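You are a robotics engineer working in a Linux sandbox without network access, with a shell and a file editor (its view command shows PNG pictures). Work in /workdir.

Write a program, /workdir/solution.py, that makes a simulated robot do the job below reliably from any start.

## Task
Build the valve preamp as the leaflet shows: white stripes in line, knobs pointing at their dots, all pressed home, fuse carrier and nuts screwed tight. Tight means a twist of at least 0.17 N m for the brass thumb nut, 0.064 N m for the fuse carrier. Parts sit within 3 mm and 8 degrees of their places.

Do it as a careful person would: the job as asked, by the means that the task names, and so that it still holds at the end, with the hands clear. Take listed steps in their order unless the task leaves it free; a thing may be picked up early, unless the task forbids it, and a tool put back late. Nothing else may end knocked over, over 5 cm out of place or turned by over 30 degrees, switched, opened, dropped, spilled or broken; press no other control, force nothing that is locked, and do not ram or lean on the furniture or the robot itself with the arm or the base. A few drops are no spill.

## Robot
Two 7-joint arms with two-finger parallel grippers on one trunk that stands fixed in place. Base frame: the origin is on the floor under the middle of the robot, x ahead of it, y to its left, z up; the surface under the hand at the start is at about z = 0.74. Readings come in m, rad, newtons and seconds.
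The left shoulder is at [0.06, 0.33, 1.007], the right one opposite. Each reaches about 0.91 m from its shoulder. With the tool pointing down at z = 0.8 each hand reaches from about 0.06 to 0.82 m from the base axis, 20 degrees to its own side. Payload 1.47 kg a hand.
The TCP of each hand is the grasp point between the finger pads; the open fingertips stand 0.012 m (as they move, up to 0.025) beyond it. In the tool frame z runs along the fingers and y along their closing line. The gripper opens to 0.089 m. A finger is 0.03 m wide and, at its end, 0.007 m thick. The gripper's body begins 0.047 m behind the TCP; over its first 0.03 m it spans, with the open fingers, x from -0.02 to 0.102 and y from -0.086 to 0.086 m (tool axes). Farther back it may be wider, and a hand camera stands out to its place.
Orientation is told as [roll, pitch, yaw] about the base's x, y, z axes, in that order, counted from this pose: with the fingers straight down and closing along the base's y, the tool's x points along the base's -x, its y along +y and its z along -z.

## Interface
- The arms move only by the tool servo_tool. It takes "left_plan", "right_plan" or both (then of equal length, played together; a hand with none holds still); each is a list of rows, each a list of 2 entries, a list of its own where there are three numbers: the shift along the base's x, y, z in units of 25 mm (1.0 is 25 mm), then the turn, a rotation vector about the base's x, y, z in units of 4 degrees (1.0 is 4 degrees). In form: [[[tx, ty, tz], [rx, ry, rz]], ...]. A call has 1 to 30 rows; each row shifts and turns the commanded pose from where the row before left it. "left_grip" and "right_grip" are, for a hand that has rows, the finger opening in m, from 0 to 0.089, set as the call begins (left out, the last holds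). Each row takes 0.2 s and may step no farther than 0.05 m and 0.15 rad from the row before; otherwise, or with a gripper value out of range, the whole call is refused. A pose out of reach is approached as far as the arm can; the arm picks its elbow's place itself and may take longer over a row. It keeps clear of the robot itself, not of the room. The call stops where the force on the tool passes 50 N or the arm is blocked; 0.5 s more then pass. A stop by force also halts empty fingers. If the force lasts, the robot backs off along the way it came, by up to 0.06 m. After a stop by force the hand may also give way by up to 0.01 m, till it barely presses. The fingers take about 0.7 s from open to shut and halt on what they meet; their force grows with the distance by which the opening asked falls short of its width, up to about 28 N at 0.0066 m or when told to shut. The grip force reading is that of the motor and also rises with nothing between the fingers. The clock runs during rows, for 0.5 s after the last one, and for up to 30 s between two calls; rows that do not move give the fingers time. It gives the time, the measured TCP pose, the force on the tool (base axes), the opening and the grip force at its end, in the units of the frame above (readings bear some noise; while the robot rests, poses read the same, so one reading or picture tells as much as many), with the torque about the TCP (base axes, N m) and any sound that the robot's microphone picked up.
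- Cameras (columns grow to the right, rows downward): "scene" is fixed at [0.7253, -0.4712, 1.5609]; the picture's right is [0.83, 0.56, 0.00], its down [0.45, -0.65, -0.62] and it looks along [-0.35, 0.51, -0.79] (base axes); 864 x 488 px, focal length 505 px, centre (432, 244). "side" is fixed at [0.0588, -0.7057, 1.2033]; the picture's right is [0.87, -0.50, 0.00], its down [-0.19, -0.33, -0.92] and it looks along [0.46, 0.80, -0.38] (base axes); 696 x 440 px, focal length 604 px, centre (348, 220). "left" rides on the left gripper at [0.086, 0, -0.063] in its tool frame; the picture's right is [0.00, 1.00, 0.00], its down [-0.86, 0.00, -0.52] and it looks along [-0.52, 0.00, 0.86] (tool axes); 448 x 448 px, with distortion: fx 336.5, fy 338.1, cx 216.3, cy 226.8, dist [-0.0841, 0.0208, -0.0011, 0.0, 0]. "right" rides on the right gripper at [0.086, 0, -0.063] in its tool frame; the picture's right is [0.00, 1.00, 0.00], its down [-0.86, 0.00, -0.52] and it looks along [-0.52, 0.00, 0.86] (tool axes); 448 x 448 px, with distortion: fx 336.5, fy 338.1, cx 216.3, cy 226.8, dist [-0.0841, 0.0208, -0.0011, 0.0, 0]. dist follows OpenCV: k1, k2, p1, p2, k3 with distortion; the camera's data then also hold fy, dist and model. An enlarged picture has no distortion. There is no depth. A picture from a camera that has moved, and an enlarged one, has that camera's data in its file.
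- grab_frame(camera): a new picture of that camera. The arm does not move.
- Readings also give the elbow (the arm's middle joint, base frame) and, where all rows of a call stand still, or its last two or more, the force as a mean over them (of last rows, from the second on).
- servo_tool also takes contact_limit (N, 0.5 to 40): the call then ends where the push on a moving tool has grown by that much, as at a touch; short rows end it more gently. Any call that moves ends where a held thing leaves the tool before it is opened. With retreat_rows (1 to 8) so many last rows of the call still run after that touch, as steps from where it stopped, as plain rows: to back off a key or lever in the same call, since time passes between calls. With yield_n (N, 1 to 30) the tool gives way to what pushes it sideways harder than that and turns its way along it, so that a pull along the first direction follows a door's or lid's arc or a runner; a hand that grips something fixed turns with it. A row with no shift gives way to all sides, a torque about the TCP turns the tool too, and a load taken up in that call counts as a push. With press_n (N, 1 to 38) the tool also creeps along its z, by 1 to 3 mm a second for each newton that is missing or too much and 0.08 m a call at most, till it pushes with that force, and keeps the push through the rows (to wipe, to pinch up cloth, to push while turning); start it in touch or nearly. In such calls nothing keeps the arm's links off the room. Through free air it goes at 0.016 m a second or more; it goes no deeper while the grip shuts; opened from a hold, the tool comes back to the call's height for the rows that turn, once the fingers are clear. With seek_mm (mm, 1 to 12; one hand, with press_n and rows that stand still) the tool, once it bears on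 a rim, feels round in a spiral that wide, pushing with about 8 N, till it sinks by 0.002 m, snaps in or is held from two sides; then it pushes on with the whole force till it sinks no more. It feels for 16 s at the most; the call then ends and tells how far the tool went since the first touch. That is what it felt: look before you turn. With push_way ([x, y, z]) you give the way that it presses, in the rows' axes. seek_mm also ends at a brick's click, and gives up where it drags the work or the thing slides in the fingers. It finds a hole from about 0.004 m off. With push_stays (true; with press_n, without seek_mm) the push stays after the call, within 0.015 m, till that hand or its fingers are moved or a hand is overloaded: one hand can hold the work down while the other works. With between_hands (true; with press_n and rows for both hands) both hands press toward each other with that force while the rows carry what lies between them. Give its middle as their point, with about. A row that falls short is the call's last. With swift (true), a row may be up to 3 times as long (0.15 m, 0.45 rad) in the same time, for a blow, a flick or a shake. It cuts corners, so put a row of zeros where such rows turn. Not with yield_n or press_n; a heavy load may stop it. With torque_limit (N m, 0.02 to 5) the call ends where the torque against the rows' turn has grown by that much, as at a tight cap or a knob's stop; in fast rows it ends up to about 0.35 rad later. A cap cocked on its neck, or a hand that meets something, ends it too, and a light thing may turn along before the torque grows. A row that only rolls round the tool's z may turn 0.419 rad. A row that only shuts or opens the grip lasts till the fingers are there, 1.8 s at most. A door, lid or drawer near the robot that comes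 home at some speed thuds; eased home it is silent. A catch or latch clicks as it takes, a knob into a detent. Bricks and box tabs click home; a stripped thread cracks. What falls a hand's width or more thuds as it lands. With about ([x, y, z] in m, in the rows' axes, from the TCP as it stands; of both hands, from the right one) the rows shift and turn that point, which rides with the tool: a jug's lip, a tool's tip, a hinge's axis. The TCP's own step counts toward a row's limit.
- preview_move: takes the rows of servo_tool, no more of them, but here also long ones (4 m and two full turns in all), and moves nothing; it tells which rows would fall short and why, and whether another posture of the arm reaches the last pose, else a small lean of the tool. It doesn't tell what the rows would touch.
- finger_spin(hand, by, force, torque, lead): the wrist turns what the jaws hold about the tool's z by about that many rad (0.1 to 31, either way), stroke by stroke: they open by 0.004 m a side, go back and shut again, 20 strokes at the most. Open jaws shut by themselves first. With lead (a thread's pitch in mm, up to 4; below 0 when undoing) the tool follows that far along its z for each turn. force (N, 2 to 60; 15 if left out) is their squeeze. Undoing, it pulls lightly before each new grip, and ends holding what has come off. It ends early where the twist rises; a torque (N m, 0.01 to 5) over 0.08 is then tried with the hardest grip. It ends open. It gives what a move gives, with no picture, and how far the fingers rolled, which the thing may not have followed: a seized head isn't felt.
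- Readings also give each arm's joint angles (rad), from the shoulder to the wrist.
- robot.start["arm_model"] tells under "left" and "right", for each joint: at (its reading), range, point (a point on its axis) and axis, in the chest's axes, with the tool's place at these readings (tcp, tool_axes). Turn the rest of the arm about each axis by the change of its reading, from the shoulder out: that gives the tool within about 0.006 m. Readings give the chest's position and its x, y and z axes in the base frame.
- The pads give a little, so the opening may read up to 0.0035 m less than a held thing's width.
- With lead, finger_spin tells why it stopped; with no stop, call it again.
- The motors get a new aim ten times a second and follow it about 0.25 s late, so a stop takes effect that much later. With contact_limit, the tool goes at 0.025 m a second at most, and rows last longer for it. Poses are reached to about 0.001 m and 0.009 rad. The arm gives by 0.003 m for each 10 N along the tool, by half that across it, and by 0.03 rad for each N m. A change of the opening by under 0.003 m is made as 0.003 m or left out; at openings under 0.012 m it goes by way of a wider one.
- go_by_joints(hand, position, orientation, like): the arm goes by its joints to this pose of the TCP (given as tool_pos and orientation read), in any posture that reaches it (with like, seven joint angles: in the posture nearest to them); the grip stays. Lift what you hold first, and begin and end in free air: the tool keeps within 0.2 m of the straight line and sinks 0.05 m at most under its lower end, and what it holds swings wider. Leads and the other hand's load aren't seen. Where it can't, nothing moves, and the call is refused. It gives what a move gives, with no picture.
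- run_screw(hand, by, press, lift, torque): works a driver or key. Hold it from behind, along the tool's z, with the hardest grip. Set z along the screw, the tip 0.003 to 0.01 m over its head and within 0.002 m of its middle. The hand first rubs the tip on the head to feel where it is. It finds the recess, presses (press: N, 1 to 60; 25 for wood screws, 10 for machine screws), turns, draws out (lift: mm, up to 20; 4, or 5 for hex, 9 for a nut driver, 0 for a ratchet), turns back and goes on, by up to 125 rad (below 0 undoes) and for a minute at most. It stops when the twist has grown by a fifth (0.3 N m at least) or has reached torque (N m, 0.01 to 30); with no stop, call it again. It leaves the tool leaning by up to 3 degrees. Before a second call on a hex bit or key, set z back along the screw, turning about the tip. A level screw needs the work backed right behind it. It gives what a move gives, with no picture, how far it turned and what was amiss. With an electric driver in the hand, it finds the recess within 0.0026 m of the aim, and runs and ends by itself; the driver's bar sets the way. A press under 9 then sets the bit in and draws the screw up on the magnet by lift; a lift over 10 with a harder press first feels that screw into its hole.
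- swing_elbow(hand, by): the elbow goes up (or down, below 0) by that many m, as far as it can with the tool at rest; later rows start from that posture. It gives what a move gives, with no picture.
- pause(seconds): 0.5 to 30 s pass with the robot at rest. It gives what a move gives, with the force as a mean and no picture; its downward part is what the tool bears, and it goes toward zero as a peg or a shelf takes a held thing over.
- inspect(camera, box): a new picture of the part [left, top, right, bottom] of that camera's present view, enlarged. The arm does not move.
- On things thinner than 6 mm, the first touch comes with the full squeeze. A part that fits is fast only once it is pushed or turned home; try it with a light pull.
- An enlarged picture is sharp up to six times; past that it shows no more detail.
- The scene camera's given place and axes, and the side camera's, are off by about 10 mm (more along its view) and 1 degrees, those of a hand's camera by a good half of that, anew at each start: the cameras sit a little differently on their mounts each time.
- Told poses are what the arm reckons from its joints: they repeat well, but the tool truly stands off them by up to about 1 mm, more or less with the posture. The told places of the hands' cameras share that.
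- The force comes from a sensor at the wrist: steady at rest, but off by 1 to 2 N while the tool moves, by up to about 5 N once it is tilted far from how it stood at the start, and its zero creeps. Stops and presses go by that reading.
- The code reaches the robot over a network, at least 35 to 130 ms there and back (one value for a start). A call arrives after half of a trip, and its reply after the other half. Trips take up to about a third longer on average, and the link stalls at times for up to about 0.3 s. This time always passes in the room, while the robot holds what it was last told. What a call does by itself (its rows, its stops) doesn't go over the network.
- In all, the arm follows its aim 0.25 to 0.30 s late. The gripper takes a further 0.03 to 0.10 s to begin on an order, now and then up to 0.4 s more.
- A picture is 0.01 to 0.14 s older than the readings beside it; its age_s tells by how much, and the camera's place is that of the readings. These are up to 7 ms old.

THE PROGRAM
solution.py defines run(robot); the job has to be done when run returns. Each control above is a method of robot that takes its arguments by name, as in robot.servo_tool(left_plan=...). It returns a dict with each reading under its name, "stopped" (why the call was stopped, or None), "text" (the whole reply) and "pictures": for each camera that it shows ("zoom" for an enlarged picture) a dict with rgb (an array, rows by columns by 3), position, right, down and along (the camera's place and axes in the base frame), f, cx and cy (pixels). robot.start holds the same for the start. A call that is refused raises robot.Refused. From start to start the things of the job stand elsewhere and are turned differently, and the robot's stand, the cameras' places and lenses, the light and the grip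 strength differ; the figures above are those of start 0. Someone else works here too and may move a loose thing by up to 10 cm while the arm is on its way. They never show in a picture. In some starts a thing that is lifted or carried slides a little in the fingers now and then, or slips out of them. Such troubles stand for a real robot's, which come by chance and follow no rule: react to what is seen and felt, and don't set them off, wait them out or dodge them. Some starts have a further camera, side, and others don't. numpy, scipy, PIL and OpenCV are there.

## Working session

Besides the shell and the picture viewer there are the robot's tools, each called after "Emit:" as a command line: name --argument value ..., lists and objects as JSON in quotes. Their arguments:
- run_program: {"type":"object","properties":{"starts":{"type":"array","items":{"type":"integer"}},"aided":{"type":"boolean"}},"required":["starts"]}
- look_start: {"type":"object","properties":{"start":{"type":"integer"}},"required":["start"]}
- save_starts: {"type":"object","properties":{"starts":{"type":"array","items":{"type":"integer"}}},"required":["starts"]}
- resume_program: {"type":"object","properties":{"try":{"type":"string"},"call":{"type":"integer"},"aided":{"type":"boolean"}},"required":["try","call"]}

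Start 0 reads:
time_s: 0.0
left_tool_pos: [0.5706, 0.3406, 1.023]
left_orientation: [-0.002, -0.002, 0.002]
left_contact_force: [0.0, 0.0, 0.0]
left_wrist_torque: [0.0, 0.0, 0.0]
left_grip_width: 0.0887
left_finger_force: 0.0
left_joint angles: [1.937, -0.838, -1.429, 1.691, -0.827, 1.593, -2.592]
left_elbow: [0.1849, 0.51, 1.2091]
right_tool_pos: [0.3524, -0.1705, 1.1148]
right_orientation: [0.0, 0.0, 0.0]
right_contact_force: [0.0, 0.0, 0.0]
right_wrist_torque: [0.0, 0.0, 0.0]
right_grip_width: 0.0887
right_finger_force: 0.1
right_joint angles: [1.117, -0.541, -0.435, 2.061, -0.218, 1.58, -2.405]
right_elbow: [0.0322, -0.4391, 1.2831]
chest position: [0.0002, -0.0001, 1.007]
chest axes: [[1.0, 0.0, 0.0], [0.0, 1.0, 0.0], [0.0, 0.0, 1.0]]
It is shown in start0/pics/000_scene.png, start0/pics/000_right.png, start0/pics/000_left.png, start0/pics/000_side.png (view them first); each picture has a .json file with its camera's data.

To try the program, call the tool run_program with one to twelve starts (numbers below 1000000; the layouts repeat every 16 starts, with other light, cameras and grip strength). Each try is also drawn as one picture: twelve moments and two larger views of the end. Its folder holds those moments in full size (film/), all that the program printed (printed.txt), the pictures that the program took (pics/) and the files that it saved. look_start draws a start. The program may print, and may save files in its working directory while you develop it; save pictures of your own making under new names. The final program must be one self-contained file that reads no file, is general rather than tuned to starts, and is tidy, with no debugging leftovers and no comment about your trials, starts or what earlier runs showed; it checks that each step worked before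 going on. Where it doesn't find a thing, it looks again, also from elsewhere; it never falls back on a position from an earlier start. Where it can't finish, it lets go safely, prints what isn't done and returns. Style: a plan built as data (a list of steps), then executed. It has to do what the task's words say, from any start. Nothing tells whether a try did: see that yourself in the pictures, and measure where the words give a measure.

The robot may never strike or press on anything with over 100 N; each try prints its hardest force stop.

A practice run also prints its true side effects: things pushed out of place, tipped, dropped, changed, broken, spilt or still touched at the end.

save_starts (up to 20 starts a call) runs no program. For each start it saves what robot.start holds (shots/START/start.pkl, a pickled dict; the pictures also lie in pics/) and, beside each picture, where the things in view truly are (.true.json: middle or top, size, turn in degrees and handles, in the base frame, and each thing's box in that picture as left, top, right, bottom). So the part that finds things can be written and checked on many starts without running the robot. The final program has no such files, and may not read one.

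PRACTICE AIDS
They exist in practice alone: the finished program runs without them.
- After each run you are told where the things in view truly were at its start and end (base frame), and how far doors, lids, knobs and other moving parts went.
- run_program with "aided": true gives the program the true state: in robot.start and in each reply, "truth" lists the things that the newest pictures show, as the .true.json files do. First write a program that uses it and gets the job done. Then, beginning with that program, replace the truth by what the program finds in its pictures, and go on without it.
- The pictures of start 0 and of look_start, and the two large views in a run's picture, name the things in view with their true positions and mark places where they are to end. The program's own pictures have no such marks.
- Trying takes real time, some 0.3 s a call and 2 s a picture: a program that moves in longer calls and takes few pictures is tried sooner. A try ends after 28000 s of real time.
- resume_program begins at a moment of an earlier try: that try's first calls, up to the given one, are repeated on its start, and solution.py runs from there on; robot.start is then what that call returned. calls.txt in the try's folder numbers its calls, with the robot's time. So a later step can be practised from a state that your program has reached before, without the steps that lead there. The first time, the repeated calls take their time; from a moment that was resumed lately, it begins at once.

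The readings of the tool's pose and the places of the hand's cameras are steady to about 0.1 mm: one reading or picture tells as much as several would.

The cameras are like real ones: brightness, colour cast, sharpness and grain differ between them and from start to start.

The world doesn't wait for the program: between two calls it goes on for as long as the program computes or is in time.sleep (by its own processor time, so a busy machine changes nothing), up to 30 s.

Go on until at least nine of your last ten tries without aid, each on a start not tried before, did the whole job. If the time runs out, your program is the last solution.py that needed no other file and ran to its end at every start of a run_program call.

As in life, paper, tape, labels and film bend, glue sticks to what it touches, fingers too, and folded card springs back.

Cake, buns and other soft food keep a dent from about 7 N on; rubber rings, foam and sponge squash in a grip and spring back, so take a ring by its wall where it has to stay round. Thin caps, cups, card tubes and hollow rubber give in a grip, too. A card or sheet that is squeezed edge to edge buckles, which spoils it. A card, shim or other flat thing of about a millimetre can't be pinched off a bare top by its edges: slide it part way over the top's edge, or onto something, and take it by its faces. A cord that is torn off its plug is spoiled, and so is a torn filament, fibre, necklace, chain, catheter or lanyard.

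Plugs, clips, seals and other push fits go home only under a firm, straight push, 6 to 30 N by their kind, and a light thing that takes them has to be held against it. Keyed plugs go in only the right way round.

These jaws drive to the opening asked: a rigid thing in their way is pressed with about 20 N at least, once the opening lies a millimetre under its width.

```bash
cd /workdir; ls -laR . | head -50; cat start0/pics/*.json | head -150; nproc; free -g; python3 -V
```

```text
.:
total 16
drwxr-xr-x  4 agent agent 4096 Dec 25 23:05 .
drwxr-xr-x 22 root  root  4096 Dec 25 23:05 ..
drwxr-xr-x  2 agent agent 4096 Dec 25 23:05 pics
drwxr-xr-x  3 agent agent 4096 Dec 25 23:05 start0

./pics:
total 8
drwxr-xr-x 2 agent agent 4096 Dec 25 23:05 .
drwxr-xr-x 4 agent agent 4096 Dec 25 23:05 ..

./start0:
total 12
drwxr-xr-x 3 agent agent 4096 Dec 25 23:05 .
drwxr-xr-x 4 agent agent 4096 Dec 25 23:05 ..
drwxr-xr-x 2 agent agent 4096 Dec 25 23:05 pics

./start0/pics:
total 1596
drwxr-xr-x 2 agent agent   4096 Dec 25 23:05 .
drwxr-xr-x 3 agent agent   4096 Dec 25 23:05 ..
-rw-r--r-- 1 agent agent    271 Jan  1  1970 000_left.json
-rw-r--r-- 1 agent agent 278672 Jan  1  1970 000_left.png
-rw-r--r-- 1 agent agent    273 Jan  1  1970 000_right.json
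-rw-r--r-- 1 agent agent 264088 Jan  1  1970 000_right.png
-rw-r--r-- 1 agent agent    194 Jan  1  1970 000_scene.json
-rw-r--r-- 1 agent agent 593775 Jan  1  1970 000_scene.png
-rw-r--r-- 1 agent agent    198 Jan  1  1970 000_side.json
-rw-r--r-- 1 agent agent 464111 Jan  1  1970 000_side.png
{"position": [0.4836, 0.3395, 1.0859], "right": [0.0001, 1.0, -0.0019], "down": [0.8543, 0.001, 0.5197], "along": [0.5197, -0.0016, -0.8543], "f": 336.5, "cx": 216.3, "cy": 226.8, "fy": 338.1, "dist": [-0.0841, 0.0208, -0.0011, 0.0, 0], "model": "radial", "age_s": 0.039}{"position": [0.2659, -0.1711, 1.1782], "right": [0.0006, 1.0, -0.0013], "down": [0.8552, 0.0002, 0.5182], "along": [0.5182, -0.0014, -0.8552], "f": 336.5, "cx": 216.3, "cy": 226.8, "fy": 338.1, "dist": [-0.0841, 0.0208, -0.0011, 0.0, 0], "model": "radial", "age_s": 0.027}{"position": [0.7253, -0.4712, 1.5609], "right": [0.8251, 0.565, 0.0], "down": [0.4451, -0.65, -0.6159], "along": [-0.348, 0.5082, -0.7878], "f": 505.1, "cx": 432.0, "cy": 244.0, "age_s": 0.083}{"position": [0.0588, -0.7057, 1.2033], "right": [0.8669, -0.4986, 0.0], "down": [-0.1918, -0.3335, -0.923], "along": [0.4602, 0.8001, -0.3847], "f": 604.4, "cx": 348.0, "cy": 220.0, "age_s": 0.088}2
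               total        used        free      shared  buff/cache   available
Mem:               3           0           3           0           0           3
Swap:              0           0           0
Python 3.13.15
```

View /workdir/start0/pics/000_scene.png

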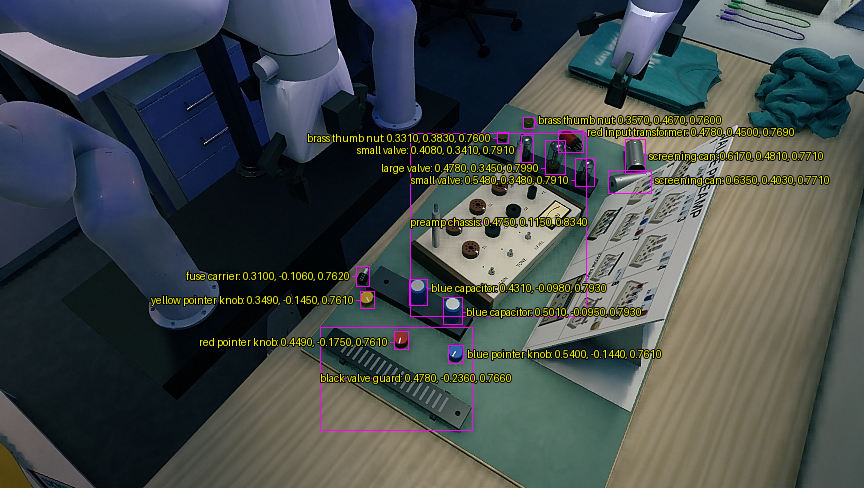

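View /workdir/start0/pics/000_right.png

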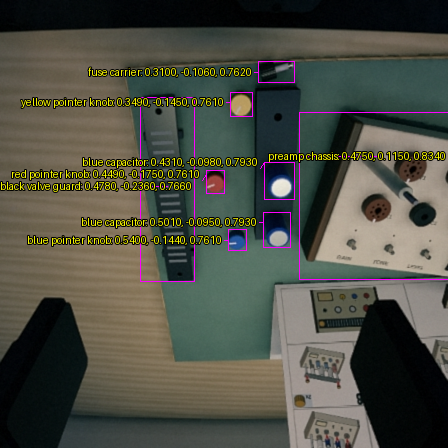

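View /workdir/start0/pics/000_left.png

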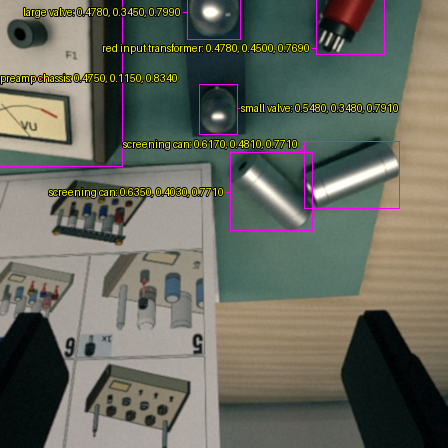

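View /workdir/start0/pics/000_side.png

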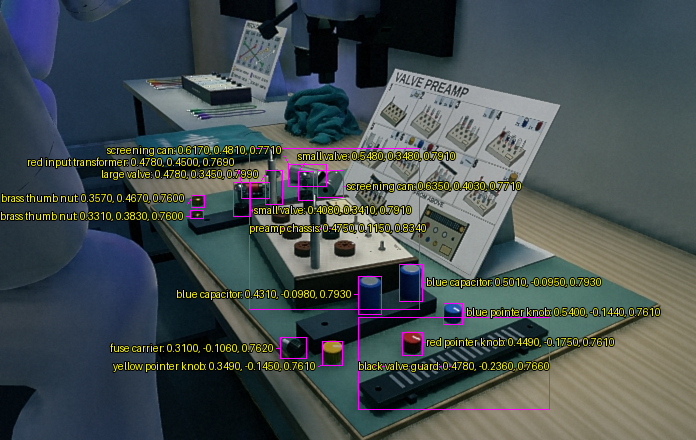

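Emit:
save_starts --starts '[0,1,2,3,4,5,6,7,8,9,10,11,12,13,14,15]'

```text
shots/0: start.pkl, pics/000_scene.true.json, pics/000_right.true.json, pics/000_left.true.json, pics/000_side.true.json
shots/1: start.pkl, pics/000_scene.true.json, pics/000_right.true.json, pics/000_left.true.json, pics/000_side.true.json
shots/2: start.pkl, pics/000_scene.true.json, pics/000_right.true.json, pics/000_left.true.json, pics/000_side.true.json
shots/3: start.pkl, pics/000_scene.true.json, pics/000_right.true.json, pics/000_left.true.json, pics/000_side.true.json
shots/4: start.pkl, pics/000_scene.true.json, pics/000_right.true.json, pics/000_left.true.json, pics/000_side.true.json
shots/5: start.pkl, pics/000_scene.true.json, pics/000_right.true.json, pics/000_left.true.json, pics/000_side.true.json
shots/6: start.pkl, pics/000_scene.true.json, pics/000_right.true.json, pics/000_left.true.json, pics/000_side.true.json
shots/7: start.pkl, pics/000_scene.true.json, pics/000_right.true.json, pics/000_left.true.json, pics/000_side.true.json
shots/8: start.pkl, pics/000_scene.true.json, pics/000_right.true.json, pics/000_left.true.json, pics/000_side.true.json
shots/9: start.pkl, pics/000_scene.true.json, pics/000_right.true.json, pics/000_left.true.json, pics/000_side.true.json
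shots/10: start.pkl, pics/000_scene.true.json, pics/000_right.true.json, pics/000_left.true.json, pics/000_side.true.json
shots/11: start.pkl, pics/000_scene.true.json, pics/000_right.true.json, pics/000_left.true.json, pics/000_side.true.json
shots/12: start.pkl, pics/000_scene.true.json, pics/000_right.true.json, pics/000_left.true.json, pics/000_side.true.json
shots/13: start.pkl, pics/000_scene.true.json, pics/000_right.true.json, pics/000_left.true.json, pics/000_side.true.json
shots/14: start.pkl, pics/000_scene.true.json, pics/000_right.true.json, pics/000_left.true.json, pics/000_side.true.json
shots/15: start.pkl, pics/000_scene.true.json, pics/000_right.true.json, pics/000_left.true.json, pics/000_side.true.json
```

```bash
cd /workdir; ls shots shots/0 shots/0/pics; cat shots/0/pics/*scene.true.json; python3 -c "
import pickle
d=pickle.load(open('shots/0/start.pkl','rb'))
for k,v in d.items():
    if k!='pictures': print(k, ':', v)
"; pip list 2>/dev/null
```

```text
shots:
0
1
10
11
12
13
14
15
2
3
4
5
6
7
8
9

shots/0:
pics
start.pkl

shots/0/pics:
000_left.json
000_left.png
000_left.true.json
000_right.json
000_right.png
000_right.true.json
000_scene.json
000_scene.png
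000_scene.true.json
000_side.json
000_side.png
000_side.true.json
{"time_s": 0.0, "things": [{"name": "preamp chassis", "centre": [0.475, 0.115, 0.834], "size": [0.304, 0.194, 0.165], "yaw": 82.0, "tilt": 0, "foot_top_z": [0.752, 0.917], "box": [410, 133, 586, 316]}, {"name": "black valve guard", "centre": [0.478, -0.236, 0.766], "size": [0.272, 0.04, 0.008], "yaw": 3.0, "tilt": 0, "foot_top_z": [0.762, 0.77], "box": [320, 327, 472, 430]}, {"name": "small valve", "centre": [0.408, 0.341, 0.791], "size": [0.031, 0.031, 0.073], "yaw": -87.0, "tilt": 0, "foot_top_z": [0.755, 0.828], "box": [521, 135, 533, 162]}, {"name": "small valve", "centre": [0.548, 0.348, 0.791], "size": [0.031, 0.031, 0.073], "yaw": -87.0, "tilt": 0, "foot_top_z": [0.755, 0.828], "box": [575, 158, 594, 186]}, {"name": "large valve", "centre": [0.478, 0.345, 0.799], "size": [0.033, 0.033, 0.089], "yaw": -87.0, "tilt": 0, "foot_top_z": [0.755, 0.844], "box": [545, 140, 565, 174]}, {"name": "red input transformer", "centre": [0.478, 0.45, 0.769], "size": [0.034, 0.034, 0.059], "yaw": -111.0, "tilt": 90, "foot_top_z": [0.75, 0.789], "box": [558, 130, 583, 152]}, {"name": "blue capacitor", "centre": [0.431, -0.098, 0.793], "size": [0.03, 0.03, 0.054], "yaw": -87.0, "tilt": 0, "foot_top_z": [0.765, 0.82], "box": [409, 279, 427, 305]}, {"name": "screening can", "centre": [0.635, 0.403, 0.771], "size": [0.038, 0.038, 0.083], "yaw": 138.0, "tilt": 90, "foot_top_z": [0.748, 0.794], "box": [608, 170, 651, 193]}, {"name": "brass thumb nut", "centre": [0.331, 0.383, 0.76], "size": [0.025, 0.025, 0.016], "yaw": -72.0, "tilt": 0, "foot_top_z": [0.752, 0.768], "box": [497, 132, 508, 143]}, {"name": "blue capacitor", "centre": [0.501, -0.095, 0.793], "size": [0.03, 0.03, 0.054], "yaw": -87.0, "tilt": 0, "foot_top_z":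 [0.765, 0.82], "box": [443, 297, 462, 324]}, {"name": "screening can", "centre": [0.617, 0.481, 0.771], "size": [0.038, 0.038, 0.083], "yaw": -155.0, "tilt": 90, "foot_top_z": [0.746, 0.796], "box": [625, 139, 645, 173]}, {"name": "brass thumb nut", "centre": [0.357, 0.467, 0.76], "size": [0.025, 0.025, 0.016], "yaw": 148.0, "tilt": 0, "foot_top_z": [0.752, 0.768], "box": [523, 117, 534, 128]}, {"name": "fuse carrier", "centre": [0.31, -0.106, 0.762], "size": [0.019, 0.019, 0.038], "yaw": -163.0, "tilt": 90, "foot_top_z": [0.751, 0.772], "box": [356, 266, 369, 286]}, {"name": "red pointer knob", "centre": [0.449, -0.175, 0.761], "size": [0.025, 0.025, 0.019], "yaw": -158.0, "tilt": 0, "foot_top_z": [0.752, 0.771], "box": [394, 331, 408, 349]}, {"name": "blue pointer knob", "centre": [0.54, -0.144, 0.761], "size": [0.025, 0.025, 0.019], "yaw": -175.0, "tilt": 0, "foot_top_z": [0.752, 0.771], "box": [448, 345, 463, 363]}, {"name": "yellow pointer knob", "centre": [0.349, -0.145, 0.761], "size": [0.025, 0.025, 0.019], "yaw": -120.0, "tilt": 0, "foot_top_z": [0.752, 0.771], "box": [360, 291, 374, 308]}]}stopped : None
text : time_s: 0.0
left_tool_pos: [0.5706, 0.3406, 1.023]
left_orientation: [-0.002, -0.002, 0.002]
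left_contact_force: [0.0, 0.0, 0.0]
left_wrist_torque: [0.0, 0.0, 0.0]
left_grip_width: 0.0887
left_finger_force: 0.0
left_joint angles: [1.937, -0.838, -1.429, 1.691, -0.827, 1.593, -2.592]
left_elbow: [0.1849, 0.51, 1.2091]
right_tool_pos: [0.3524, -0.1705, 1.1148]
right_orientation: [0.0, 0.0, 0.0]
right_contact_force: [0.0, 0.0, 0.0]
right_wrist_torque: [0.0, 0.0, 0.0]
right_grip_width: 0.0887
right_finger_force: 0.1
right_joint angles: [1.117, -0.541, -0.435, 2.061, -0.218, 1.58, -2.405]
right_elbow: [0.0322, -0.4391, 1.2831]
chest position: [0.0002, -0.0001, 1.007]
chest axes: [[1.0, 0.0, 0.0], [0.0, 1.0, 0.0], [0.0, 0.0, 1.0]]
time_s : 0.0
left_tool_pos : [0.5706, 0.3406, 1.023]
left_orientation : [-0.002, -0.002, 0.002]
left_contact_force : [0.0, 0.0, 0.0]
left_wrist_torque : [0.0, 0.0, 0.0]
left_grip_width : 0.0887
left_finger_force : 0.0
left_joint angles : [1.937, -0.838, -1.429, 1.691, -0.827, 1.593, -2.592]
left_elbow : [0.1849, 0.51, 1.2091]
right_tool_pos : [0.3524, -0.1705, 1.1148]
right_orientation : [0.0, 0.0, 0.0]
right_contact_force : [0.0, 0.0, 0.0]
right_wrist_torque : [0.0, 0.0, 0.0]
right_grip_width : 0.0887
right_finger_force : 0.1
right_joint angles : [1.117, -0.541, -0.435, 2.061, -0.218, 1.58, -2.405]
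right_elbow : [0.0322, -0.4391, 1.2831]
chest position : [0.0002, -0.0001, 1.007]
chest axes : [[1.0, 0.0, 0.0], [0.0, 1.0, 0.0], [0.0, 0.0, 1.0]]
arm_model : {'left': {'at': [1.93644, -0.83706, -1.42873, 1.69035, -0.82659, 1.59296, -2.59112], 'range': [[-3.05433, 3.05433], [-2.02458, 2.05949], [-3.05433, 3.05433], [-0.05236, 3.15905], [-3.05433, 3.05433], [-1.65806, 3.10669], [-3.05433, 3.05433]], 'point': [[0.06, 0.33, 0.0], [0.06, 0.33, 0.0], [0.1378, 0.5332, 0.1962], [0.1846, 0.51, 0.2017], [0.5052, 0.3804, 0.2626], [0.5052, 0.3804, 0.2626], [0.5702, 0.3406, 0.1658]], 'axis': [[0.0, 0.0, -1.0], [0.9339, -0.3576, 0.0], [-0.2656, -0.6935, -0.6697], [0.3693, 0.5685, -0.7352], [-0.8525, 0.5221, -0.0245], [0.5223, 0.8528, 0.0003], [-0.0021, 0.0009, 1.0]], 'slides': [False, False, False, False, False, False, False], 'tcp': [0.5706, 0.3405, 0.016], 'tool_axes': [[-1.0, -0.0009, -0.0021], [-0.0009, 1.0, -0.0009], [0.0021, -0.0009, -1.0]]}, 'right': {'at': [1.11649, -0.54123, -0.43406, 2.06071, -0.21869, 1.57987, -2.40541], 'range': [[-3.05433, 3.05433], [-2.02458, 2.05949], [-3.05433, 3.05433], [-0.05236, 3.15905], [-3.05433, 3.05433], [-1.65806, 3.10669], [-3.05433, 3.05433]], 'point': [[0.06, -0.33, 0.0], [0.06, -0.33, 0.0], [-0.0063, -0.4657, 0.2511], [0.0315, -0.4387, 0.2757], [0.2961, -0.2216, 0.3545], [0.2961, -0.2216, 0.3545], [0.3524, -0.1706, 0.2575]], 'axis': [[0.0, 0.0, 1.0], [-0.8986, 0.4389, 0.0], [-0.2261, -0.463, 0.857], [-0.657, 0.7221, 0.2167], [0.741, 0.6715, 0.0092], [-0.6715, 0.741, -0.0002], [0.0002, -0.0001, -1.0]], 'slides': [False, False, False, False, False, False, False], 'tcp': [0.3524, -0.1706, 0.1077], 'tool_axes': [[-1.0, 0.0, -0.0002], [0.0, 1.0, -0.0001], [0.0002, -0.0001, -1.0]]}}
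```

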